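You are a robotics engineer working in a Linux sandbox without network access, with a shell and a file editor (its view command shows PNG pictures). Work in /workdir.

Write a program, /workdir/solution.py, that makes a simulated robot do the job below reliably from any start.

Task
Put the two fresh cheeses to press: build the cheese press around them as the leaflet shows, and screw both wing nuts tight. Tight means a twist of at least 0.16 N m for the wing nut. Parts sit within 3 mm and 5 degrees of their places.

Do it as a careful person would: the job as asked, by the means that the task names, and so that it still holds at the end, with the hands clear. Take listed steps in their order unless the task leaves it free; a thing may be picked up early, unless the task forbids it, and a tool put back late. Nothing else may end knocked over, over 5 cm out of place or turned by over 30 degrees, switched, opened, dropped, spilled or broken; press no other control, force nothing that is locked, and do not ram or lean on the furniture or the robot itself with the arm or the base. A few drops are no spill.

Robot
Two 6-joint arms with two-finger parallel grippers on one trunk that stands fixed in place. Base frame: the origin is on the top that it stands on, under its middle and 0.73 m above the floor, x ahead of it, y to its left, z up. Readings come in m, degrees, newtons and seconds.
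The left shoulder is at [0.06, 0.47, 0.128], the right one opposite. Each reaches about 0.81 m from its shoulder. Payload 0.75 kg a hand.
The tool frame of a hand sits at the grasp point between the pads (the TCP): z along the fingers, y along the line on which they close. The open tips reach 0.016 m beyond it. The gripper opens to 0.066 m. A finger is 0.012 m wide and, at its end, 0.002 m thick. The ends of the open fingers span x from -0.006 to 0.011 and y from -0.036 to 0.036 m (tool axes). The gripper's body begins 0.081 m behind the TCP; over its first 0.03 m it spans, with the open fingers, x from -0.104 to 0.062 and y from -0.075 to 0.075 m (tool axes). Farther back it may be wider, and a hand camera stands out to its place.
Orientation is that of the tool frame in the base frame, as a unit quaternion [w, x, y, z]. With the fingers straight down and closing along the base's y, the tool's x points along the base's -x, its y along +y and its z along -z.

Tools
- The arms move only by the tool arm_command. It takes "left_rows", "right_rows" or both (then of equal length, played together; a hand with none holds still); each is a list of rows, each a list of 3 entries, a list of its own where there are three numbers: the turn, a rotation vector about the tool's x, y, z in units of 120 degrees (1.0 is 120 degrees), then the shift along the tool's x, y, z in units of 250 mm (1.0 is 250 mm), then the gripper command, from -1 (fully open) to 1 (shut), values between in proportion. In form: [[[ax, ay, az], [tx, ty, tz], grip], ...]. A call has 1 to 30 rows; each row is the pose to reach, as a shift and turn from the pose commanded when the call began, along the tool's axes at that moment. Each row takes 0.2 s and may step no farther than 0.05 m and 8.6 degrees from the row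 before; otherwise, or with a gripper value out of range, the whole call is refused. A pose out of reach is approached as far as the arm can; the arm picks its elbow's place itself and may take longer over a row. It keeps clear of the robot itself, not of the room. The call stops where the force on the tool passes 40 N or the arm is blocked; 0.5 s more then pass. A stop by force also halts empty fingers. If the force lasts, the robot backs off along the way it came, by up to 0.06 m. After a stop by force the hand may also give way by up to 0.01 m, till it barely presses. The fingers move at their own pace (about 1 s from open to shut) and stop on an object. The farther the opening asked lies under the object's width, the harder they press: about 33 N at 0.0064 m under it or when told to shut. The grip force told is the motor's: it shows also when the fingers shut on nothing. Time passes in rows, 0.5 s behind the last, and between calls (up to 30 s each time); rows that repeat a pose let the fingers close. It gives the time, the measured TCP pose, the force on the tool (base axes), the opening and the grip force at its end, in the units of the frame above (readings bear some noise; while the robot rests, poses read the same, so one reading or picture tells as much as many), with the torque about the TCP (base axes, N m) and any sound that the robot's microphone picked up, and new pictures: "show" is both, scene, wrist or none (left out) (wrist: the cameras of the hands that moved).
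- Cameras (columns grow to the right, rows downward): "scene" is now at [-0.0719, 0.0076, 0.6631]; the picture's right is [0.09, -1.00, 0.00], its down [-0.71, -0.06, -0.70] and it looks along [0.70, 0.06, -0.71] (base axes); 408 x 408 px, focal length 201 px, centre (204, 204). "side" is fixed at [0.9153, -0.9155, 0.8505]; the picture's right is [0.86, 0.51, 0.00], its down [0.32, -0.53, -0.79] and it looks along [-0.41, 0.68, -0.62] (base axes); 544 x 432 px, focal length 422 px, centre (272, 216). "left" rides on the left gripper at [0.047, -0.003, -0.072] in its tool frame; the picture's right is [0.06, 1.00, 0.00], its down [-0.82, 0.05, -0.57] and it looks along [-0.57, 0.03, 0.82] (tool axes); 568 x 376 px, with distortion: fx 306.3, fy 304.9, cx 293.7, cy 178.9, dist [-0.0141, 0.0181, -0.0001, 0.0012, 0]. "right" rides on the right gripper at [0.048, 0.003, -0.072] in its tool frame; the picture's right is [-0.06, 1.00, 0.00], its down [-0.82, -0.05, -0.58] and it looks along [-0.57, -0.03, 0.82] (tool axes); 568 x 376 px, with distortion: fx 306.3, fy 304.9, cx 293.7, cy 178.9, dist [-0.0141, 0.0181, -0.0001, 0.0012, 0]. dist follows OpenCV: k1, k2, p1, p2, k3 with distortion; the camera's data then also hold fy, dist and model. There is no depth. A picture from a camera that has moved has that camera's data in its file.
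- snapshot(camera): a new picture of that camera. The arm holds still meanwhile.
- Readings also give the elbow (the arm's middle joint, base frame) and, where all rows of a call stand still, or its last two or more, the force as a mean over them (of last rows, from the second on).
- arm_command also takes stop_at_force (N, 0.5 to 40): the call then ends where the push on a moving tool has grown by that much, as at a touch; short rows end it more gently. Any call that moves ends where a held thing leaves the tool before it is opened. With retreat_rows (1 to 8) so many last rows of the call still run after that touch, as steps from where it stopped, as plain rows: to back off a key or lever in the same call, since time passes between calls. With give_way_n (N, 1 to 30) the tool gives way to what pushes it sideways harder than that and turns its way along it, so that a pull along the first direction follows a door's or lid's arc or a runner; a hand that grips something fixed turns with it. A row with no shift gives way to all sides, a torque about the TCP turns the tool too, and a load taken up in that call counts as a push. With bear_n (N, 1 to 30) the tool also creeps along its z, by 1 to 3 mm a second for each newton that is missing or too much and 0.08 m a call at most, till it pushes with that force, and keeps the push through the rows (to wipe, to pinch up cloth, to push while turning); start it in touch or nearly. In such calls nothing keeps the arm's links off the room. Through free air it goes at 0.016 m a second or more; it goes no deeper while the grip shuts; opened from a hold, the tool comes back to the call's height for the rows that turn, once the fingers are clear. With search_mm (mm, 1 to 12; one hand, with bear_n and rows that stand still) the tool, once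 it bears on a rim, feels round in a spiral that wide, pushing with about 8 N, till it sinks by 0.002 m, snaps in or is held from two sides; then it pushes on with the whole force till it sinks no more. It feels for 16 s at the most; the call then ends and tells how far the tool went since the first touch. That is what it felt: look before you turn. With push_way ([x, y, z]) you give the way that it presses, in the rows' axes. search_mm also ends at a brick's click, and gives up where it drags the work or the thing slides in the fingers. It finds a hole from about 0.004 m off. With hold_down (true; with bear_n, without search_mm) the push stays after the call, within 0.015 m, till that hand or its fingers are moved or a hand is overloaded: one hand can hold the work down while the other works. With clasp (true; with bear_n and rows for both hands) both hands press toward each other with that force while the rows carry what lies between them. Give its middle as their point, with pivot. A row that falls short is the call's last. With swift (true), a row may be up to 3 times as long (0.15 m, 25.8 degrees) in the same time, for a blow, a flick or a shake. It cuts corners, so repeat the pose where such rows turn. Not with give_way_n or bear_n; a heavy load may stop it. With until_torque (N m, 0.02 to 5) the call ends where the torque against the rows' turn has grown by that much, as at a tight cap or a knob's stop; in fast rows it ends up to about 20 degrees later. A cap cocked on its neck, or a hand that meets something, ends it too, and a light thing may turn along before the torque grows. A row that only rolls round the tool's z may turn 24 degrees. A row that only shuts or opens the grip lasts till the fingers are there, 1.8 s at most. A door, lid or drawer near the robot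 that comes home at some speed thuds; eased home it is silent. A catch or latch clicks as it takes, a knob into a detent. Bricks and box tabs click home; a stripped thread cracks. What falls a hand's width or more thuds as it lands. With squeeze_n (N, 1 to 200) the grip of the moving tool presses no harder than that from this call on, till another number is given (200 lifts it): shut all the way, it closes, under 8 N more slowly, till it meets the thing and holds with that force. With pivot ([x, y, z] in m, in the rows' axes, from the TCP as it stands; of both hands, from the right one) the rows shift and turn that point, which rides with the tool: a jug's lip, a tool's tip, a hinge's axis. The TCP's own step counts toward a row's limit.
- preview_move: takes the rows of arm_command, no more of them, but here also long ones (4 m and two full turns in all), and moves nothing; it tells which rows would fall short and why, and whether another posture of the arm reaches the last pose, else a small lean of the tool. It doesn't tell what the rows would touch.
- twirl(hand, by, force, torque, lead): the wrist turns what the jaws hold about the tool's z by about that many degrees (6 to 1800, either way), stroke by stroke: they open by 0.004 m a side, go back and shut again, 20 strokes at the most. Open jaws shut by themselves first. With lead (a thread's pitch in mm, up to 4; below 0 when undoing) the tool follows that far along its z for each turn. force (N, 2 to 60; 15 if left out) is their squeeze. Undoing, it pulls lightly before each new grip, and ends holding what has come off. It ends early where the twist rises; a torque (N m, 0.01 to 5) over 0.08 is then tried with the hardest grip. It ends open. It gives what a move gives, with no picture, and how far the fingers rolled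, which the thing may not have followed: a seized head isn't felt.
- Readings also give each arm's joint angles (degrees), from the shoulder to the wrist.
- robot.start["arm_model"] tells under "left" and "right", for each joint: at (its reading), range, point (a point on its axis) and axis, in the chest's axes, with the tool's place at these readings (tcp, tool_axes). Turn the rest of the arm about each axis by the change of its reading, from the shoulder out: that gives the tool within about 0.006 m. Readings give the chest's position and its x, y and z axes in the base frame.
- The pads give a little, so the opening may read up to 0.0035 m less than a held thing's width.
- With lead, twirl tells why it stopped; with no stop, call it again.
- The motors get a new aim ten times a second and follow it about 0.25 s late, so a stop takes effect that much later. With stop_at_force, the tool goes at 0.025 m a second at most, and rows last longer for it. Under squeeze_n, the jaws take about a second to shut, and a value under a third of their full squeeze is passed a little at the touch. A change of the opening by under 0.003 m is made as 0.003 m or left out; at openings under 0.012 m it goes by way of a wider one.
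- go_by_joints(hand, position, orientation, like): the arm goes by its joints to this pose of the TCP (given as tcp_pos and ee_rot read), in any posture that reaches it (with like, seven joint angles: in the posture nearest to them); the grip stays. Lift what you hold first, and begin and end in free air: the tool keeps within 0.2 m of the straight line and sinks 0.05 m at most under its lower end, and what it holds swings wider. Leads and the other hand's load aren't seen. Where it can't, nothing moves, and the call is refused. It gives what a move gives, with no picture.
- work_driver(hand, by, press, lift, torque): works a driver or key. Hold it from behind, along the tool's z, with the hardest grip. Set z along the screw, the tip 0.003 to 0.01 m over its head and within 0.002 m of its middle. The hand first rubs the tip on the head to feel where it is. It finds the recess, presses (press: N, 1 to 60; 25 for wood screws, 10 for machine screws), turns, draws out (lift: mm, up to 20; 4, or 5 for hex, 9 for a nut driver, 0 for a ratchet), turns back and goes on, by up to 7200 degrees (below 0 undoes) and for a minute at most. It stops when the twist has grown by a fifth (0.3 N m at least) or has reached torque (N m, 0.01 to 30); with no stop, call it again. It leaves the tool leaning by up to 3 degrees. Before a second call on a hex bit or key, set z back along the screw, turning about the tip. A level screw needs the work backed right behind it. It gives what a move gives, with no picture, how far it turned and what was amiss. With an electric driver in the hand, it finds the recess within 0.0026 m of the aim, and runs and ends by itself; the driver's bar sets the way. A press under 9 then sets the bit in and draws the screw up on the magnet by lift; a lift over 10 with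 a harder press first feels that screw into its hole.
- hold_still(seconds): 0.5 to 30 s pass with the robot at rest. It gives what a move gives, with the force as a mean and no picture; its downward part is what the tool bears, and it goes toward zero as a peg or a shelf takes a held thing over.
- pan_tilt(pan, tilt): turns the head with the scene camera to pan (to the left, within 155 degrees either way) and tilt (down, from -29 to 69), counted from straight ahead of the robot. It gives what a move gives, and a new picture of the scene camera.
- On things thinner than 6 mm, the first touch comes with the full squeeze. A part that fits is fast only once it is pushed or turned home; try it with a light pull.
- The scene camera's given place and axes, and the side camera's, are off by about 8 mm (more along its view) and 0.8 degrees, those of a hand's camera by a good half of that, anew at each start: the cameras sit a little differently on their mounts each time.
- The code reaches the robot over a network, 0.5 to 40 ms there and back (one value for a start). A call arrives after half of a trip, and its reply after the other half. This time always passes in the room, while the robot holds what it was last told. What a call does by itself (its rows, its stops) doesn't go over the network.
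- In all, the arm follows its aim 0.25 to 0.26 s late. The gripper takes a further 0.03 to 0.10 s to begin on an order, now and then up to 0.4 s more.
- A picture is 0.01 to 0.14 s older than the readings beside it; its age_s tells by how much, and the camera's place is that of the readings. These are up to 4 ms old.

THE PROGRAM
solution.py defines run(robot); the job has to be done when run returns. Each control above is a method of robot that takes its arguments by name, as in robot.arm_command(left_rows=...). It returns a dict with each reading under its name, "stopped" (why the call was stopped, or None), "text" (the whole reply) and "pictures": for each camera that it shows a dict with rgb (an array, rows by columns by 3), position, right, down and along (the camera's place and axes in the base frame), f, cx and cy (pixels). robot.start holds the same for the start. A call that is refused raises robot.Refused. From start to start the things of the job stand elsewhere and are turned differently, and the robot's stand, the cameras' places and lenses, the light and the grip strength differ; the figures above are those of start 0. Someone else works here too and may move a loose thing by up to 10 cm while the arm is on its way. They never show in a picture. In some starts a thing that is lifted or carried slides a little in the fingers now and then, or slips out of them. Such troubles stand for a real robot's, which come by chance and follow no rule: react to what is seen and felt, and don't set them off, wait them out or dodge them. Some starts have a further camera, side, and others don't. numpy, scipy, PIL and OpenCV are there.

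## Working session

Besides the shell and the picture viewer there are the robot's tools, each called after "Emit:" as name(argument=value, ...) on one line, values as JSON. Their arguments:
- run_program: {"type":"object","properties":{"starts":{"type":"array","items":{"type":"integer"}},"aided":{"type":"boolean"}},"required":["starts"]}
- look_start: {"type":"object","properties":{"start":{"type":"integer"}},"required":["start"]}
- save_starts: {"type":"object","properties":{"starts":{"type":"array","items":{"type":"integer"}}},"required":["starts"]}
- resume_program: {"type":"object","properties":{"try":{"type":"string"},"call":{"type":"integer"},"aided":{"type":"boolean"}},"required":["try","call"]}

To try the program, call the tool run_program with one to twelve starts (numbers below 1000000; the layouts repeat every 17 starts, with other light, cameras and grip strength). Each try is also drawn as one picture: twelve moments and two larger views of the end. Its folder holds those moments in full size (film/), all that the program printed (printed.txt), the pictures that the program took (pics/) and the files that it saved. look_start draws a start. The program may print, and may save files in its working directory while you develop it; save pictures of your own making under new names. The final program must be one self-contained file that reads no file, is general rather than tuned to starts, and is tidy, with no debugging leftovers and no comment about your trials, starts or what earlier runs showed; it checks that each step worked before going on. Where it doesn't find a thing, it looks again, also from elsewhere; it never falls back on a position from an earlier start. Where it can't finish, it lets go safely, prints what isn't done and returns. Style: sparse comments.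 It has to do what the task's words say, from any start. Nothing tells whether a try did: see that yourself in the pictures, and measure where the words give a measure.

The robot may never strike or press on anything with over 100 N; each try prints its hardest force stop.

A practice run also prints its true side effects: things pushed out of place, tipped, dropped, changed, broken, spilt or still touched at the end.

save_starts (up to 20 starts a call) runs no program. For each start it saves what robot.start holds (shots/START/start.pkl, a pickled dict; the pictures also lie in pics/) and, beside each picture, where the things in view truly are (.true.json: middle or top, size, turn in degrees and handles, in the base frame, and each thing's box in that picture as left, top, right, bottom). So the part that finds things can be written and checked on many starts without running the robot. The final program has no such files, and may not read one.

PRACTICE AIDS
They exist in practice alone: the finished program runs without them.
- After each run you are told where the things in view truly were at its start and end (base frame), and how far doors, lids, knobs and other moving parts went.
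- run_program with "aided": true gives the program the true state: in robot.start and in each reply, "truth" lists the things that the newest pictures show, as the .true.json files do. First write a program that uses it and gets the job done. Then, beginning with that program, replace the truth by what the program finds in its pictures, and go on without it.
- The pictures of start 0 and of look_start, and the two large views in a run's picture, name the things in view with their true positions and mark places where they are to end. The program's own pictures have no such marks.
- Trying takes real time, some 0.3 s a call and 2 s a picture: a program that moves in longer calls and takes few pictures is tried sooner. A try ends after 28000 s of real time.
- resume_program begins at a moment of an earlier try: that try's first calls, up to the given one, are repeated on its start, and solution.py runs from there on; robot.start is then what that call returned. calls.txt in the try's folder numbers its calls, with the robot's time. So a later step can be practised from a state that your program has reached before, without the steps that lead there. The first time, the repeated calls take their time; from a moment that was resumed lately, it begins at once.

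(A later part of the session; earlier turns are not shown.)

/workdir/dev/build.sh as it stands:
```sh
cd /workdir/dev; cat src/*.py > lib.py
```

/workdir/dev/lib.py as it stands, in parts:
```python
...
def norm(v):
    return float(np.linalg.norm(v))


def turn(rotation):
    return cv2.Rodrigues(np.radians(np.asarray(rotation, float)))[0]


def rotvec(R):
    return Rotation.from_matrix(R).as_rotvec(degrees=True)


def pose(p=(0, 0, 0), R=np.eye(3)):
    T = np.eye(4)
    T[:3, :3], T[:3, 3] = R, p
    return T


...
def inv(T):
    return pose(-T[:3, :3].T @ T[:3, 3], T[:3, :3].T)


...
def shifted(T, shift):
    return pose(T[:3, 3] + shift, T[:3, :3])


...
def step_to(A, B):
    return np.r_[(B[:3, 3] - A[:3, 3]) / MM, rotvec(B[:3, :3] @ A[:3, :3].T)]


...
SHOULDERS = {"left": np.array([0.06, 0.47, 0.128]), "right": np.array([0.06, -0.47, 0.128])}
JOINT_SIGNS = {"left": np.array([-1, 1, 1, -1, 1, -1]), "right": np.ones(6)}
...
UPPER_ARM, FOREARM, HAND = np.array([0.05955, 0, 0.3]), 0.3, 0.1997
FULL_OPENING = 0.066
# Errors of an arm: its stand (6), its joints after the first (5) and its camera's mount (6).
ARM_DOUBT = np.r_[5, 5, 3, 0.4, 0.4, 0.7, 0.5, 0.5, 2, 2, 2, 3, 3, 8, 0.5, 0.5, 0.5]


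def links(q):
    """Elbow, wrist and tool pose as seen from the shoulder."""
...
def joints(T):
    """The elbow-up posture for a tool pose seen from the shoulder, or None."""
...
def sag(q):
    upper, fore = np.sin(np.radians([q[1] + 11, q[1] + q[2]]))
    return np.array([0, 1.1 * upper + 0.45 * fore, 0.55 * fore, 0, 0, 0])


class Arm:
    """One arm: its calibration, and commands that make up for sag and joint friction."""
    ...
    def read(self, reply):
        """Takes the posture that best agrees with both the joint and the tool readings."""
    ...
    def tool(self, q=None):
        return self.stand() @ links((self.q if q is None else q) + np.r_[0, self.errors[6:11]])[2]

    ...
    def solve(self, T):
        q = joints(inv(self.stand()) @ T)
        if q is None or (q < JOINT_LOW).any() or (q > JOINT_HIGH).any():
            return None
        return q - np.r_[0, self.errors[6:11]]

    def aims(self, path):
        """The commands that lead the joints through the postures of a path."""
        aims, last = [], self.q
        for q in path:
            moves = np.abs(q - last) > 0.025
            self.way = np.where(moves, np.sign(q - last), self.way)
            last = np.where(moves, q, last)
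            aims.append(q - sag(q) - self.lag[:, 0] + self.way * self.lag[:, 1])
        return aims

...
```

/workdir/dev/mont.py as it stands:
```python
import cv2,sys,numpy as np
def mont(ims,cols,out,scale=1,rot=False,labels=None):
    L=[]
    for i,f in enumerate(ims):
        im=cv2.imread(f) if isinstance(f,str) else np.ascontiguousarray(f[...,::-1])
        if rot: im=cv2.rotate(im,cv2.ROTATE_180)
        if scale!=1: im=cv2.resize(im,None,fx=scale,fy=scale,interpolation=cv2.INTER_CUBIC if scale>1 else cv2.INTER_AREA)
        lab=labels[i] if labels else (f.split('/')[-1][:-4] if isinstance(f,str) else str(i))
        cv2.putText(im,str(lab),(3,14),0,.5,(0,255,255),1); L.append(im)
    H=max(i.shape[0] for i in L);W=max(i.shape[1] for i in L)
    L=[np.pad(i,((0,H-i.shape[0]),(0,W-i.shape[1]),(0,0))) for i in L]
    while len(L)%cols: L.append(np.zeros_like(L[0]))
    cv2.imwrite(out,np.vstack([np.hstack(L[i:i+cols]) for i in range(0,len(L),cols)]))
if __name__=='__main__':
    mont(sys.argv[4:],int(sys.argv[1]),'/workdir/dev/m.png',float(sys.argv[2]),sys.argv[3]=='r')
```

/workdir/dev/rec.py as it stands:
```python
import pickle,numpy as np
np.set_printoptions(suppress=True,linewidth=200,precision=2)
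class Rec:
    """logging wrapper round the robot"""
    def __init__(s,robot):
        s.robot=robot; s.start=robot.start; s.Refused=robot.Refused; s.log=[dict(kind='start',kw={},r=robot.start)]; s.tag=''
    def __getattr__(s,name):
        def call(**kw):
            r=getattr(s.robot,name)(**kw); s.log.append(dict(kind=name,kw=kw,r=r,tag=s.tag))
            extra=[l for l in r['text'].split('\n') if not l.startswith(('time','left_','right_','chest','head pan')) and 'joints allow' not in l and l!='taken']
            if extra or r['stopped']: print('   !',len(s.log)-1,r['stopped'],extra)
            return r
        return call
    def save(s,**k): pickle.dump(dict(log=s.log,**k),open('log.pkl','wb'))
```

Emit:
run_program(starts=[7])

```text
start 7: the program ran to its end; ended at 183 s after 109 calls; force stops 0; side effects: none; picture: runs/010_start7/film.png
truly, at the start (base frame, m): cheese press base middle [0.429, 0.048, 0.08], turned 91.0 degrees; whey pan middle [0.47, -0.295, 0.019], turned -180.0 degrees; press bar middle [0.525, -0.17, 0.019], turned -180.0 degrees; cheese hoop middle [0.606, 0.275, 0.034], turned -162.0 degrees; fresh cheese middle [0.496, 0.247, 0.025], turned 63.0 degrees; cheese follower middle [0.42, 0.264, 0.028], turned 94.0 degrees; press spring middle [0.665, -0.367, 0.025], turned -144.0 degrees; spring collar middle [0.645, -0.29, 0.015], turned 90.0 degrees; cheese hoop middle [0.664, 0.468, 0.03], turned -175.0 degrees; fresh cheese middle [0.504, 0.424, 0.025], turned -20.0 degrees; cheese follower middle [0.369, 0.406, 0.028], turned -17.0 degrees; press spring middle [0.542, -0.4, 0.009], turned 178.0 degrees; spring collar middle [0.593, -0.29, 0.015], turned 90.0 degrees; wing nut middle [0.472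, -0.375, 0.009], turned -156.0 degrees; wing nut middle [0.593, -0.238, 0.021], turned 90.0 degrees; leaflet middle [0.208, 0.105, 0.133], turned 81.0 degrees
truly, at the end (base frame, m): cheese press base middle [0.429, 0.048, 0.08], turned 91.0 degrees; whey pan middle [0.47, -0.295, 0.019], turned -180.0 degrees; press bar middle [0.525, -0.17, 0.019], turned -180.0 degrees; cheese hoop middle [0.606, 0.275, 0.034], turned -162.0 degrees; fresh cheese middle [0.496, 0.247, 0.025], turned 63.0 degrees; cheese follower middle [0.42, 0.264, 0.028], turned 94.0 degrees; press spring middle [0.665, -0.367, 0.025], turned -144.0 degrees; spring collar middle [0.645, -0.29, 0.015], turned 90.0 degrees; cheese hoop middle [0.664, 0.468, 0.03], turned -175.0 degrees; fresh cheese middle [0.504, 0.424, 0.025], turned -20.0 degrees; cheese follower middle [0.369, 0.406, 0.028], turned -17.0 degrees; press spring middle [0.542, -0.4, 0.009], turned 178.0 degrees; spring collar middle [0.593, -0.29, 0.015], turned 90.0 degrees; wing nut middle [0.472, -0.375, 0.009], turned -156.0 degrees; wing nut middle [0.593, -0.238, 0.021], turned 90.0 degrees; leaflet middle [0.208, 0.105, 0.133], turned 81.0 degrees
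08  0.4 ] sd [0.01 0.03 0.05 0.01 0.01 0.  ]
    pitch [0.09 0.08 0.08 0.06 0.06 0.07 0.08 0.08] 
    roll4 [-0.   -0.   -0.   -0.   -0.   -0.   -0.01  0.01] 
    waist [0.04 0.05 0.05 0.05 0.04 0.04 0.03 0.02]
abrupt mean [0.1  0.21 0.26 0.2  0.04 0.24] sd [0.05 0.1  0.2  0.03 0.17 0.15]
    pitch [ 0.    0.19  0.01 -0.11 -0.27 -0.05  0.03  0.06  0.19  0.38] 
    roll4 [0.13 0.18 0.18 0.21 0.22 0.23 0.23 0.23 0.24 0.19] 
    waist [0.09 0.18 0.03 0.03 0.16 0.16 0.11 0.1  0.03 0.07]
4 steps mean [ 0.19  0.28  0.16  0.1  -0.01  0.16] sd [0.05 0.11 0.12 0.09 0.12 0.12]
    pitch [-0.21 -0.05 -0.08  0.06 -0.01 -0.01  0.22 -0.    0.18 -0.14] 
    roll4 [ 0.12  0.12  0.12 -0.07  0.19  0.21  0.19  0.02 -0.01  0.13] 
    waist [0.21 0.27 0.22 0.23 0.11 0.16 0.08 0.21 0.23 0.2 ]
10 steps mean [0.17 0.33 0.11 0.13 0.02 0.29] sd [0.09 0.12 0.17 0.15 0.2  0.11]
    pitch [-0.06  0.06  0.25  0.09  0.28  0.25 -0.31 -0.23 -0.12 -0.03] 
    roll4 [-0.09  0.25  0.02  0.2  -0.07  0.02  0.3   0.18  0.39  0.13] 
    waist [ 0.18  0.14  0.28  0.2   0.32  0.2   0.03  0.17 -0.    0.19]
varied abrupt mean [0.15 0.37 0.05 0.13 0.16 0.3 ] sd [0.09 0.13 0.17 0.09 0.17 0.14]
    pitch [-0.26  0.32  0.06  0.2   0.42  0.24  0.05  0.05  0.39  0.15  0.11  0.01  0.26  0.3 ] 
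    roll4 [ 0.08  0.19  0.1   0.16  0.3   0.03 -0.05  0.19  0.15  0.07  0.25  0.08  0.21  0.1 ] 
    waist [0.34 0.14 0.14 0.05 0.05 0.12 0.23 0.07 0.05 0.05 0.13 0.26 0.16 0.25]
varied 4 steps mean [0.18 0.31 0.12 0.15 0.11 0.2 ] sd [0.07 0.1  0.16 0.09 0.15 0.17]
    pitch [ 0.32 -0.1  -0.09 -0.02  0.22  0.04  0.23 -0.02  0.15  0.45  0.03  0.11  0.12  0.06] 
    roll4 [0.14 0.05 0.33 0.19 0.27 0.02 0.27 0.21 0.2  0.09 0.13 0.06 0.04 0.12] 
    waist [0.18 0.22 0.05 0.13 0.09 0.32 0.18 0.14 0.22 0.19 0.24 0.2  0.14 0.25]
varied 10 steps mean [0.19 0.32 0.14 0.14 0.04 0.18] sd [0.08 0.11 0.15 0.14 0.16 0.11]
    pitch [ 0.23 -0.02 -0.14 -0.02 -0.19  0.26  0.26 -0.17  0.02  0.2   0.18  0.    0.18 -0.17] 
    roll4 [-0.1   0.19 -0.13  0.31  0.32  0.09  0.09  0.21  0.2   0.12  0.04  0.39  0.16  0.06] 
    waist [0.26 0.2  0.1  0.14 0.13 0.26 0.33 0.18 0.18 0.22 0.25 0.04 0.26 0.13]
by joints mean [0.13 0.28 0.03 0.2  0.16 0.25] sd [0.07 0.07 0.1  0.12 0.13 0.15]
    pitch [-0.    0.29  0.11  0.1   0.07  0.05 -0.01  0.06  0.08  0.37  0.36  0.31  0.17  0.27] 
    roll4 [0.02 0.22 0.26 0.4  0.07 0.09 0.24 0.19 0.4  0.08 0.2  0.08 0.29 0.26] 
    waist [0.26 0.11 0.14 0.02 0.2  0.19 0.07 0.08 0.   0.2  0.16 0.18 0.08 0.15]
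```

```bash
cd /workdir/dev; cat > t13.py <<'E'
from lib import *; import pickle,rec
L=pickle.load(open('../runs/009_start7/log.pkl','rb'))['log']; a=Arm('right',L[0]['r']); Q=[];P=[]
for l in L[1:]: a.read(l['r']); Q.append(a.q); P.append(l['r']['right_force']+l['r']['right_moment'])
Q=np.array(Q);P=np.array(P)
for b in (0,1,2,3):
    s=1+25*b; print('block',b); print(np.round((Q[s:s+25]-Q[s])*100).astype(int).T); print(np.round(P[s:s+25,3:]*100).astype(int).T)
E
python t13.py
```

```text
block 0
[[  0  -1  -1  -2   0   1   1   1  -2  -3  -4  -5  -3  -3  -3  -3  -3  -3  -2  -2  -1  -1  -2  -2  -2]
 [  0  -3  -4  -5  -7  -8  -9 -10  -8  -9 -14 -13 -13 -16 -18 -20 -20 -22 -22 -23 -22 -23 -23 -22 -21]
 [  0   5   6   8   8  10  10   9   6   6  10   9   9  11  13  19  19  19  20  19  17  16  15  14  10]
 [  0   1   1   1  -7  -7  -8  -8  24  23  15  16  12   7   7   7   7   7   2   2  24  24  19  20  20]
 [  0  -8  -8  -7  12  14  14  15  22  23  -9   1   2   4   2   0   0   1  12  13  21  22  33  42  46]
 [  0   4   4   4  26  26  33  33  34  34 104 104 104 126 126 126 126 126 143 143 143 143 201 212 212]]
[[ 1  3  0 -1 -1  4  1  3 -7 -2  1  2  1  0  3  2  3  1  3  3 -1  0  7  5  1]
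 [ 6  3 -3 -1 -3 -7 -2 -2 -3  0  2 -5 -1 -5  0 -2 -4 -6 -6 -4 -5 -5 -4 -1  0]
 [ 3  6  5  4  4  1  5  2  2  3 -2  4 -2  6  2  3  6  3  1  6  2  6  5  1  6]]
block 1
[[  0   0   1   1   1   1   1   1  -1  -1  -1  -1   0   1   2   2   2   2  -1  -1  -1  -1   0   2   2]
 [  0  -7  -6  -6  -6  -6  -9  -9  -7  -5  -5  -7  -8 -14 -14 -14 -14 -14 -12 -12 -12 -13 -13 -14 -15]
 [  0   8   8   6   6   7  10  10   7   3   2   3   3   6   3   3   3   3  -2  -3  -3  -3  -3   0  -1]
 [  0   0  -6  -7  -7  -6  -6  -6  -9  -9  -9  -9  -9  -7 -11 -11 -11 -11  -9  -9  -9  -9  -9 -11 -11]
 [  0  -7  67  67  67  67  65  65 116 119 119 116 117 153 170 170 171 171 210 211 211 211 211 240 241]
 [  0  11  11  11  11  11  11  11  11  11  11  11  11  11  12  12  12  12  10  10  10  10  11  12  12]]
[[-1 -3  4  1  1  2 -1 -1  2 -1 -1  3 -2  3  0 -1  2 -2  2  4  5  3 -2  4  1]
 [ 0 -3 -2  1  5  7  3  3 -1 -3 -5  0 -2  0 -4 -1 -7  0 -1 -1 -3  0 -2 -1 -1]
 [ 5  8  3  2 -5  0  2  0  2  0  2 -1  2  3 -1 -2  0 -2 -3  3  4  3  2  4  1]]
block 2
[[  0  -3  -2  -3  -3  -2  -2  -1  -1  -1   5   8   9  10  32  33  33  33  34  39  39  54  54  54  54]
 [  0   3   1   2   1  -1  -1   0   0   0   1   0   1   1   2   2   2   2   2   3   3   2   3   3   3]
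 [  0  -4  -4  -6  -6  -5  -5  -6  -6  -6  -9  -9 -10 -10  -7  -8  -9  -9 -10 -12 -12 -15 -16 -16 -16]
 [  0  21  21  21  21  20  20  21  21  22  23  21  20  20  12  13  13  13  13   5   5   5   5   5   5]
 [  0   5   6   6   6  -3  -3  -4  -4  -4  -5  -8  -9  -9 -15 -15 -15 -15 -15 -16 -16 -15 -16 -16 -16]
 [  0  -2  -1  -2  -2  -1  -1  -1  -1  -7  -9  -8  -1  -1  -7  -7  -7  -7  -6   2   2  -2  -1  -1  -1]]
[[-3 -1 -3 -2 -3 -1 -3 -3 -3  0 -2 -4 -2 -3  0 -3 -1  0  0  4  2  0  2  1  5]
 [-1  0 -1 -1  1  2  3 -2  3  2  0  0 -3  1  2  2  4  1  3  2  3  2  0  2  2]
 [ 2 -3 -3 -4 -5  0 -2  1 -1 -2 -1  2  1  4  3  0 -2  1 -2  0 -1  4 -1  2  3]]
block 3
[[  0   0   1   6   6   9   9   8  15  14  17  19  20  27  28  29  36  36  41  41  43  47  54  51  58]
 [  0   1   1   0   1   0   2   3   4   0   3   3   2   4   2   2   2   3   6   6   3   4   3   4   7]
 [  0  -2  -3  -1  -5  -6  -8 -10 -12  -9 -11 -12 -12 -13 -13 -13 -14 -16 -20 -15 -19 -21 -17 -19 -20]
 [  0   8   9   6  13   6   8  12   7  12   4   9  16   7   8  18   9  19  17  18  16  18  18  20  18]
 [  0  10  16   0  16   1  19   7  24  10 -24  14  -3   7  25  14 -18  28 -16  16   0  -1  22   5 -13]
 [  0  42  32  51  40  31  41  24  33  43  13  35  46  33  12  12  22  15  34  17  13  26  40  12  25]]
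[[ 2 -1 -4 -3 -2 -4 -1  1 -1 -5  0 -4  0  1  1  1 -2 -1 -3 -1 -3 -1  0  1 -2]
 [ 6  4 -4 -2 -3  5 -4  6 -5  2 -4  0  6  1 -2  2  4 -2  6 -5 -3  4 -3 -2  3]
 [ 1 -3 -4 -4  2 -4 -1 -6 -2 -2 -4 -4 -4 -6 -2 -1  1  1 -3 -5 -1 -5 -5 -1 -2]]
```

```bash
cd /workdir/dev; python - <<'E'
s=open('src/d_arm.py').read()
a=s.index('    def aims(self'); 
s=s[:a]+'''    def aims(self, path, rest):
        """The commands that lead the joints through the postures of a path.

        A joint that has to move is aimed past its dead band; one at rest is aimed at its middle.
        """
        aims, last, self.way = [], self.q, np.zeros(6)
        for q in path:
            moves = np.abs(q - last) > JOINT_STEP
            self.way = np.where(moves, np.sign(q - last), self.way)
            last = np.where(moves, q, last)
            middle = q - sag(q) - self.lag[:, 0]
            aims.append(middle + self.way * self.lag[:, 1])
        return aims + [aims[-1]] * HOLD + [middle] * rest

    def rows(self, aims):
        origin, self.aim = inv(links(self.aim)[2]), aims[-1]
        grip = float(np.clip(1 - 2 * self.opening / FULL_OPENING, -1, 1))
        return [[(rotvec(T[:3, :3]) / 120).tolist(), (T[:3, 3] / 0.25).tolist(), grip]
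                for T in (origin @ links(aim)[2] for aim in aims)]

    def learn_lag(self, before, goal):
        """Learns from where a move through free air has left the joints."""
        travel = min(norm(self.q - before), 30)
        self.lag_cov = self.lag_cov + np.diag([5e-5 + 1e-4 * travel, 1e-5 * travel])
        for j in np.flatnonzero(self.way):
            h = np.array([1, -self.way[j]])
            spread = self.lag_cov[j] @ h
            gain = spread / (h @ spread + 0.13 ** 2)
            self.lag[j] += gain * np.clip(self.q[j] - goal[j], -0.4, 0.4)
            self.lag_cov[j] -= np.outer(gain, spread)


'''
s=s.replace("FULL_OPENING = 0.066\n","FULL_OPENING = 0.066\nJOINT_STEP = np.array([0.04, 0.06, 0.08, 0.1, 0.1, 0.15])\nHOLD=1\n")
open('src/d_arm.py','w').write(s)
E
bash build.sh
cat > ../solution.py <<'E'
import sys; sys.path.insert(0,'/workdir/dev')
import lib
from lib import *
from rec import Rec
def run(robot):
    R=Rec(robot); arms=[Arm(s,R.start) for s in('left','right')]; D=[]
    lib.HOLD=1 if R.start['right_tcp_pos'][1]>-.5 else 2
    rng=np.random.default_rng(1)
    for a in arms:
        q=np.array([0,-10,95,0,95,0.]); T=shifted(links(q)[2],a.shoulder); a.aim=q
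        r=R.go_by_joints(hand=a.side,position=T[:3,3].tolist(),orientation=np.roll(Rotation.from_matrix(T[:3,:3]).as_quat(),1).tolist(),like=np.insert(q*JOINT_SIGNS[a.side],2,0).tolist())
        for b in arms: b.read(r)
    def go(Ts,speed,tag):
        qs=[a.solve(T) for a,T in zip(arms,Ts)]
        d=max(max(np.abs(step_to(a.tool(),T)*[1,1,1,4,4,4]).max(),np.abs(q-a.q).max()*4) for a,T,q in zip(arms,Ts,qs))
        n=min(int(d*1.5/speed)+1,26); t=np.arange(1,n+1)/n; t=t*t*(3-2*t)
        before=[a.q for a in arms]
        r=R.arm_command(**{a.side+'_rows':a.rows(a.aims([a.q+(q-a.q)*k for k in t],1)) for a,q in zip(arms,qs)})
        for a,q,b,T in zip(arms,qs,before,Ts):
            a.read(r); D.append(dict(side=a.side,tag=tag,goal=q,before=b,q=a.q,aim=a.aim,way=a.way.copy(),lag=a.lag.copy(),err=step_to(T,a.tool()),t=r['time'],F=r[a.side+'_force']))
            a.learn_lag(b,q)
    def mirror(T,a):
        M=np.diag([1,-1,1,1.]); return T if a.side=='right' else M@T@M
    for k in range(20):
        while True:
            az=rng.uniform(-5,25); rad=rng.uniform(.36,.62); lean=rng.choice([0,0,20,40]); 
            T=pose(SHOULDERS['right']*[1,1,0]+turn(Z*az)@[rad,0,rng.uniform(.13,.2)],turn(Z*az)@turn(Y*(180-lean))@turn(Z*rng.uniform(-90,90)*(1 if lean==0 else .2)))
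            if all(arms[1].solve(shifted(T,Z*dz)) is not None for dz in(-.03,.02)): break
        go([mirror(T,a) for a in arms],25,'big')
        for i in range(3): go([mirror(T,a) for a in arms],5,f'fix{i}')
        T=shifted(T,-Z*.012); go([mirror(T,a) for a in arms],5,'down')
        T=shifted(T,-Z*.004); go([mirror(T,a) for a in arms],5,'down2')
        if k%5==4:
            r=R.hold_still(seconds=5)
            for a in arms: T0=a.tool(); a.read(r); print('creep',step_to(T0,a.tool()))
    R.save(D=D); D=D[36:]
    for tag in dict.fromkeys(d['tag'] for d in D):
        E=np.array([d['err'] for d in D if d['tag']==tag]); Q=np.array([d['q']-d['goal'] for d in D if d['tag']==tag]); print(tag,np.sqrt((E**2).mean(0)),np.abs(E[:,:3]).max(0),np.sqrt((Q**2).mean(0)))
    for a in arms: print(a.lag.T)
E
```

```text
(no output)
```

Emit:
run_program(starts=[7,11], aided=true)

```text
start 7: the program ran to its end; ended at 224 s after 126 calls; force stops 0; side effects: none; picture: runs/011_start7/film.png
truly, at the start (base frame, m): cheese press base middle [0.429, 0.048, 0.08], turned 91.0 degrees; whey pan middle [0.47, -0.295, 0.019], turned -180.0 degrees; press bar middle [0.525, -0.17, 0.019], turned -180.0 degrees; cheese hoop middle [0.606, 0.275, 0.034], turned -162.0 degrees; fresh cheese middle [0.496, 0.247, 0.025], turned 63.0 degrees; cheese follower middle [0.42, 0.264, 0.028], turned 94.0 degrees; press spring middle [0.665, -0.367, 0.025], turned -144.0 degrees; spring collar middle [0.645, -0.29, 0.015], turned 90.0 degrees; cheese hoop middle [0.664, 0.468, 0.03], turned -175.0 degrees; fresh cheese middle [0.504, 0.424, 0.025], turned -20.0 degrees; cheese follower middle [0.369, 0.406, 0.028], turned -17.0 degrees; press spring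 middle [0.542, -0.4, 0.009], turned 178.0 degrees; spring collar middle [0.593, -0.29, 0.015], turned 90.0 degrees; wing nut middle [0.472, -0.375, 0.009], turned -156.0 degrees; wing nut middle [0.593, -0.238, 0.021], turned 90.0 degrees; leaflet middle [0.208, 0.105, 0.133], turned 81.0 degrees
truly, at the end (base frame, m): cheese press base middle [0.429, 0.048, 0.08], turned 91.0 degrees; whey pan middle [0.47, -0.295, 0.019], turned -180.0 degrees; press bar middle [0.525, -0.17, 0.019], turned -180.0 degrees; cheese hoop middle [0.606, 0.275, 0.034], turned -162.0 degrees; fresh cheese middle [0.496, 0.247, 0.025], turned 63.0 degrees; cheese follower middle [0.42, 0.264, 0.028], turned 94.0 degrees; press spring middle [0.665, -0.367, 0.025], turned -144.0 degrees; spring collar middle [0.645, -0.29, 0.015], turned 90.0 degrees; cheese hoop middle [0.664, 0.468, 0.03], turned -175.0 degrees; fresh cheese middle [0.504, 0.424, 0.025], turned -20.0 degrees; cheese follower middle [0.369, 0.406, 0.028], turned -17.0 degrees; press spring middle [0.542, -0.4, 0.009], turned 178.0 degrees; spring collar middle [0.593, -0.29, 0.015], turned 90.0 degrees; wing nut middle [0.472, -0.375, 0.009], turned -156.0 degrees; wing nut middle [0.593, -0.238, 0.021], turned 90.0 degrees; cheese hoop board middle [0.512, 0.351, 0.005], turned 94.0 degrees
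creep [ 0.46 -0.49 -0.1  -0.12 -0.24  0.01]
creep [ 0.03  0.    0.33 -0.    0.03  0.  ]
creep [ 0.09  0.29  0.27  0.12 -0.05 -0.05]
creep [ 0.45  0.47  0.83  0.07 -0.16  0.02]
creep [-0.44  0.02 -0.19  0.01  0.07 -0.01]
creep [-0.35 -0.4   0.1  -0.01  0.01 -0.01]
creep [ 0.26  0.18  0.68  0.   -0.03  0.02]
creep [ 0.26  0.1   0.64  0.06 -0.05 -0.01]
big [0.87 1.16 1.46 0.19 0.25 0.16] [2.68 2.7  3.3 ] [0.1  0.18 0.18 0.23 0.23 0.23]
fix0 [0.65 0.67 1.16 0.16 0.23 0.13] [1.64 2.1  3.12] [0.07 0.11 0.1  0.25 0.17 0.2 ]
fix1 [0.54 0.65 0.91 0.16 0.17 0.11] [1.39 1.98 2.75] [0.06 0.09 0.08 0.25 0.14 0.22]
fix2 [0.52 0.53 0.73 0.15 0.2  0.1 ] [1.34 1.26 1.64] [0.04 0.07 0.06 0.18 0.19 0.17]
down [0.75 0.59 0.85 0.16 0.19 0.12] [2.04 1.75 1.67] [0.04 0.14 0.17 0.23 0.18 0.2 ]
down2 [0.84 0.7  0.99 0.17 0.19 0.1 ] [2.16 1.53 2.11] [0.05 0.12 0.19 0.3  0.19 0.27]
[[-0.09  0.2  -0.07  0.1   0.21 -0.12]
 [ 0.29  0.67  0.48  0.24  0.18  0.36]]
[[ 0.04  0.13  0.02 -0.11  0.15  0.04]
 [ 0.23  0.67  0.57  0.17  0.16  0.28]]

start 11: the program ran to its end; ended at 248 s after 126 calls; force stops 0; side effects: none; picture: runs/011_start11/film.png
truly, at the start (base frame, m): cheese press base middle [0.494, -0.031, 0.08], turned 174.0 degrees; whey pan middle [0.47, -0.395, 0.019], turned -180.0 degrees; press bar middle [0.521, -0.238, 0.019], turned -17.0 degrees; cheese hoop middle [0.646, 0.196, 0.034], turned 128.0 degrees; fresh cheese middle [0.516, 0.207, 0.025], turned 137.0 degrees; cheese follower middle [0.44, 0.153, 0.028], turned 167.0 degrees; press spring middle [0.639, -0.314, 0.025], turned -145.0 degrees; spring collar middle [0.616, -0.484, 0.005], turned -43.0 degrees; cheese hoop middle [0.626, 0.35, 0.034], turned -5.0 degrees; fresh cheese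 middle [0.399, 0.35, 0.025], turned -180.0 degrees; cheese follower middle [0.355, 0.273, 0.024], turned -1.0 degrees; press spring middle [0.465, -0.495, 0.009], turned 0.0 degrees; spring collar middle [0.39, -0.316, 0.015], turned 119.0 degrees; wing nut middle [0.626, -0.397, 0.018], turned 135.0 degrees; wing nut middle [0.593, -0.338, 0.021], turned 90.0 degrees; leaflet middle [0.179, -0.071, 0.133], turned 90.0 degrees
truly, at the end (base frame, m): cheese press base middle [0.494, -0.031, 0.08], turned 174.0 degrees; whey pan middle [0.47, -0.395, 0.019], turned -180.0 degrees; press bar middle [0.521, -0.238, 0.019], turned -17.0 degrees; cheese hoop middle [0.646, 0.196, 0.034], turned 128.0 degrees; fresh cheese middle [0.516, 0.207, 0.025], turned 137.0 degrees; cheese follower middle [0.44, 0.153, 0.028], turned 167.0 degrees; press spring middle [0.639, -0.314, 0.025], turned -145.0 degrees; spring collar middle [0.616, -0.484, 0.005], turned -43.0 degrees; cheese hoop middle [0.626, 0.35, 0.034], turned -5.0 degrees; fresh cheese middle [0.399, 0.35, 0.025], turned -180.0 degrees; cheese follower middle [0.355, 0.273, 0.024], turned -1.0 degrees; press spring middle [0.465, -0.495, 0.009], turned 0.0 degrees; spring collar middle [0.39, -0.316, 0.015], turned 119.0 degrees; wing nut middle [0.626, -0.397, 0.018], turned 135.0 degrees; wing nut middle [0.593, -0.338, 0.021], turned 90.0 degrees; press bar board middle [0.525, -0.35, 0.009], turned 90.0 degrees
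creep [-0.13 -0.15  0.32  0.01 -0.03 -0.02]
creep [ 0.32  0.1   0.49 -0.1  -0.08  0.06]
creep [ 0.03 -0.36  0.49 -0.13 -0.04 -0.  ]
creep [ 0.07  0.09  0.82  0.01 -0.02  0.  ]
creep [-0.28  0.13 -0.07  0.02  0.08  0.  ]
creep [ 0.01 -0.09 -0.09 -0.01  0.01 -0.01]
creep [ 0.28 -0.12  0.47 -0.07 -0.04  0.02]
creep [-0.05 -0.02  0.48  0.   -0.    0.  ]
big [1.05 0.99 1.6  0.15 0.29 0.16] [2.17 2.31 3.96] [0.12 0.17 0.22 0.27 0.24 0.28]
fix0 [0.71 0.86 1.11 0.16 0.2  0.15] [1.46 1.9  3.06] [0.09 0.13 0.18 0.29 0.21 0.31]
fix1 [0.74 0.85 1.04 0.16 0.22 0.13] [2.02 2.87 3.67] [0.09 0.09 0.16 0.25 0.18 0.22]
fix2 [0.69 0.74 0.75 0.14 0.19 0.13] [1.92 1.47 2.62] [0.08 0.09 0.14 0.3  0.2  0.3 ]
down [0.85 0.61 1.32 0.15 0.22 0.11] [1.59 1.36 4.26] [0.05 0.14 0.16 0.28 0.18 0.26]
down2 [1.02 0.59 0.99 0.18 0.19 0.14] [2.83 1.36 2.63] [0.05 0.14 0.24 0.37 0.16 0.34]
[[ 0.07  0.08 -0.03  0.06  0.15  0.03]
 [ 0.25  0.66  0.32  0.05  0.23  0.26]]
[[-0.06  0.09  0.03  0.01  0.07 -0.07]
 [ 0.27  0.68  0.41  0.18  0.17  0.22]]
```

```bash
cd /workdir/dev; python - <<'E'
import cv2,numpy as np
from mont import mont
P='../runs/005_start7/pics/'
def crop(f,x,y,r=55,rot=True):
    im=cv2.imread(f)[...,::-1]
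    if rot: im=im[::-1,::-1]
    im=np.pad(im,((r,r),(r,r),(0,0)))[y:y+2*r,x:x+2*r]
    return cv2.resize(im,(440,440),interpolation=cv2.INTER_CUBIC)
Q='../runs/006_start7/pics/'
mont([crop(P+'012_right.png',298,212),crop(P+'012_right.png',140,85,35),crop(P+'003_right.png',262,70,35),crop(P+'012_right.png',352,142,40),crop(Q+'060_left.png',240,170,45,False),crop(Q+'017_left.png',365,45,35,False),crop(P+'028_right.png',200,125,35),crop(P+'030_right.png',260,130,55)],4,'m.png')
E
```

```text
(no output)
```

View /workdir/dev/m.png

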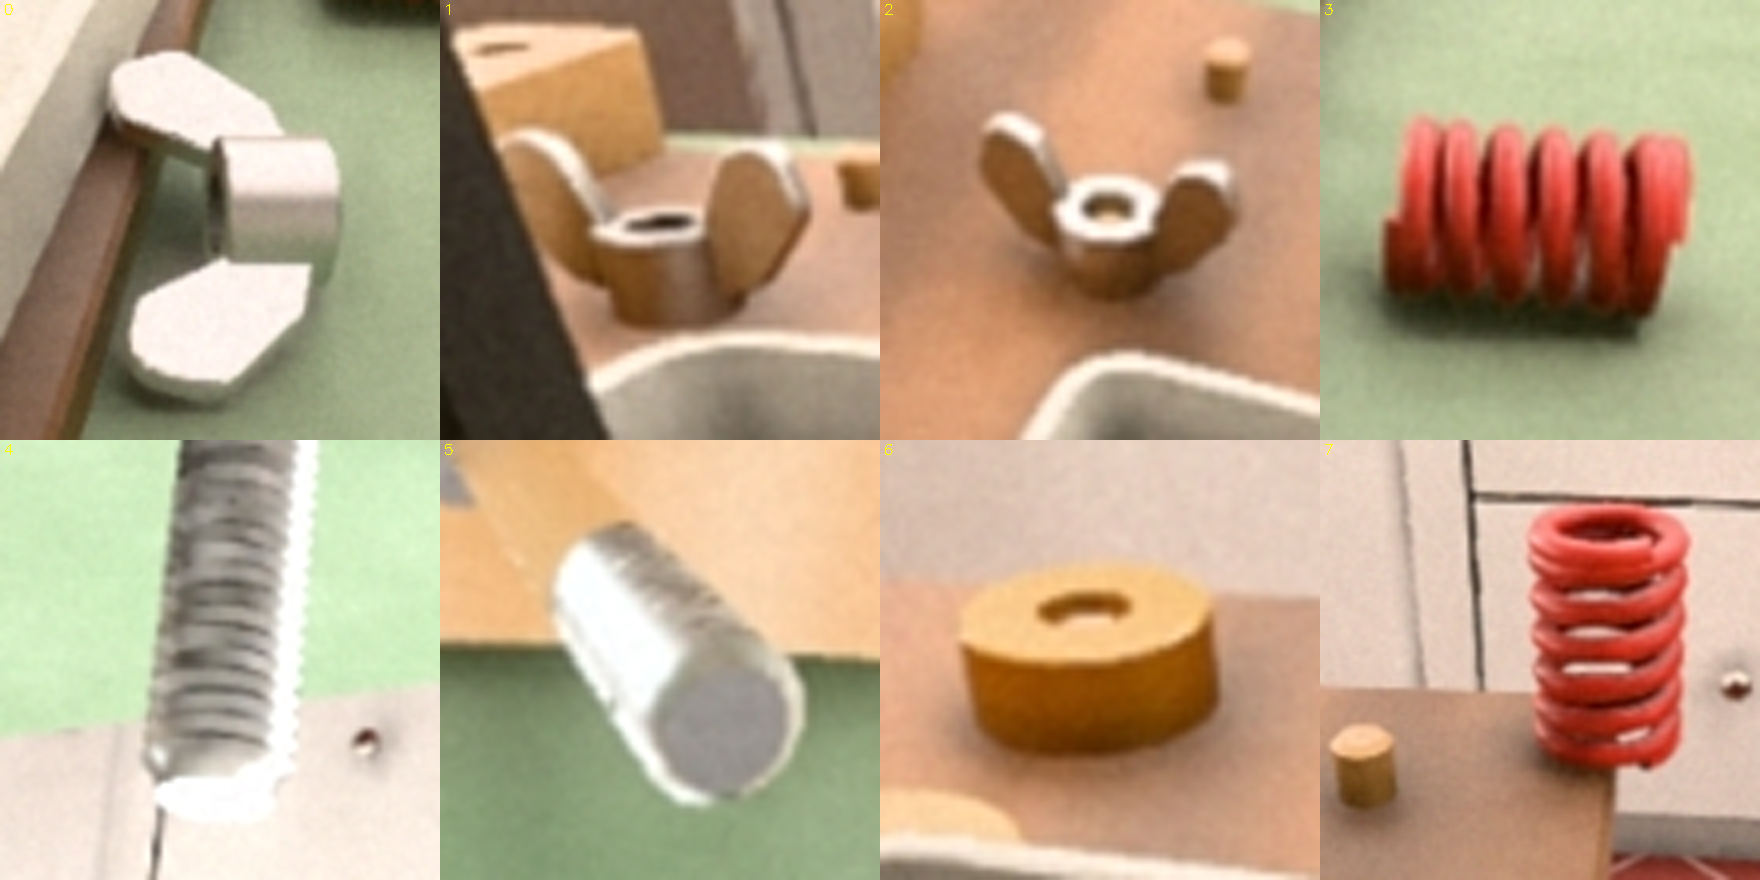

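```bash
cd /workdir; grep -h '!' runs/00[2-7]*/printed.txt | cut -c1-330 | sed 's/^ *! [0-9]* //' | sort | uniq -c | sort -rn | head -12; python - <<'E'
import pickle
for s in (0,3,9):
    st=pickle.load(open(f'shots/{s}/start.pkl','rb')); print([ (k,{a:b for a,b in p.items() if a in('f','cx','cy','fy','dist','model')},p['rgb'].shape) for k,p in st['pictures'].items()])
print({k:v for k,v in st['arm_model']['right'].items()} if isinstance(st['arm_model']['right'],dict) else st['arm_model']['right'])
E
```

```text
     10 None ['taken']
      1 stopped in row 6 (left hand): the held thing left the tool; the commanded pose is now the measured one ['stopped in row 6 (left hand): the held thing left the tool; the commanded pose is now the measured one']
[('scene', {'f': 200.6, 'cx': 204.0, 'cy': 204.0}, (408, 408, 3)), ('right', {'f': 306.3, 'cx': 293.7, 'cy': 178.9, 'fy': 304.9, 'dist': array([-0.0141,  0.0181, -0.0001,  0.0012,  0.    ]), 'model': 'radial'}, (376, 568, 3)), ('left', {'f': 306.3, 'cx': 293.7, 'cy': 178.9, 'fy': 304.9, 'dist': array([-0.0141,  0.0181, -0.0001,  0.0012,  0.    ]), 'model': 'radial'}, (376, 568, 3)), ('side', {'f': 421.7, 'cx': 272.0, 'cy': 216.0}, (432, 544, 3))]
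[('scene', {'f': 186.5, 'cx': 204.0, 'cy': 204.0}, (408, 408, 3)), ('right', {'f': 306.3, 'cx': 293.7, 'cy': 178.9, 'fy': 304.9, 'dist': array([-0.0141,  0.0181, -0.0001,  0.0012,  0.    ]), 'model': 'radial'}, (376, 568, 3)), ('left', {'f': 306.3, 'cx': 293.7, 'cy': 178.9, 'fy': 304.9, 'dist': array([-0.0141,  0.0181, -0.0001,  0.0012,  0.    ]), 'model': 'radial'}, (376, 568, 3)), ('side', {'f': 577.9, 'cx': 272.0, 'cy': 216.0}, (432, 544, 3))]
[('scene', {'f': 180.8, 'cx': 204.0, 'cy': 204.0}, (408, 408, 3)), ('right', {'f': 306.3, 'cx': 293.7, 'cy': 178.9, 'fy': 304.9, 'dist': array([-0.0141,  0.0181, -0.0001,  0.0012,  0.    ]), 'model': 'radial'}, (376, 568, 3)), ('left', {'f': 306.3, 'cx': 293.7, 'cy': 178.9, 'fy': 304.9, 'dist': array([-0.0141,  0.0181, -0.0001,  0.0012,  0.    ]), 'model': 'radial'}, (376, 568, 3)), ('side', {'f': 530.3, 'cx': 272.0, 'cy': 216.0}, (432, 544, 3))]
{'at': [-39.26, 1.79, 0.0, 92.63, -0.09, 87.12, -39.11], 'range': [[-175.0, 175.0], [-104.0, 70.0], [0.0, 0.0], [2.0, 178.0], [-175.0, 175.0], [-105.0, 126.0], [-175.0, 175.0]], 'point': [[0.06, -0.47, -0.048], [0.06, -0.47, 0.0], [0.06, -0.47, 0.0], [0.1133, -0.5136, 0.298], [0.2677, -0.6398, 0.2826], [0.3449, -0.7029, 0.2749], [0.3427, -0.7012, 0.1702]], 'axis': [[0.0, 0.0, 1.0], [0.6328, 0.7743, 0.0], [0.0, 0.0, 0.0], [0.6328, 0.7743, 0.0], [0.772, -0.6309, -0.0769], [0.6327, 0.7744, -0.0016], [-0.0218, 0.0157, -0.9996]], 'slides': [False, False, False, False, False, False, False], 'tcp': [0.3407, -0.6997, 0.0753], 'tool_axes': [[-0.9998, 0.0031, 0.021], [0.0034, 0.9999, 0.0156], [-0.021, 0.0157, -0.9997]]}
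```

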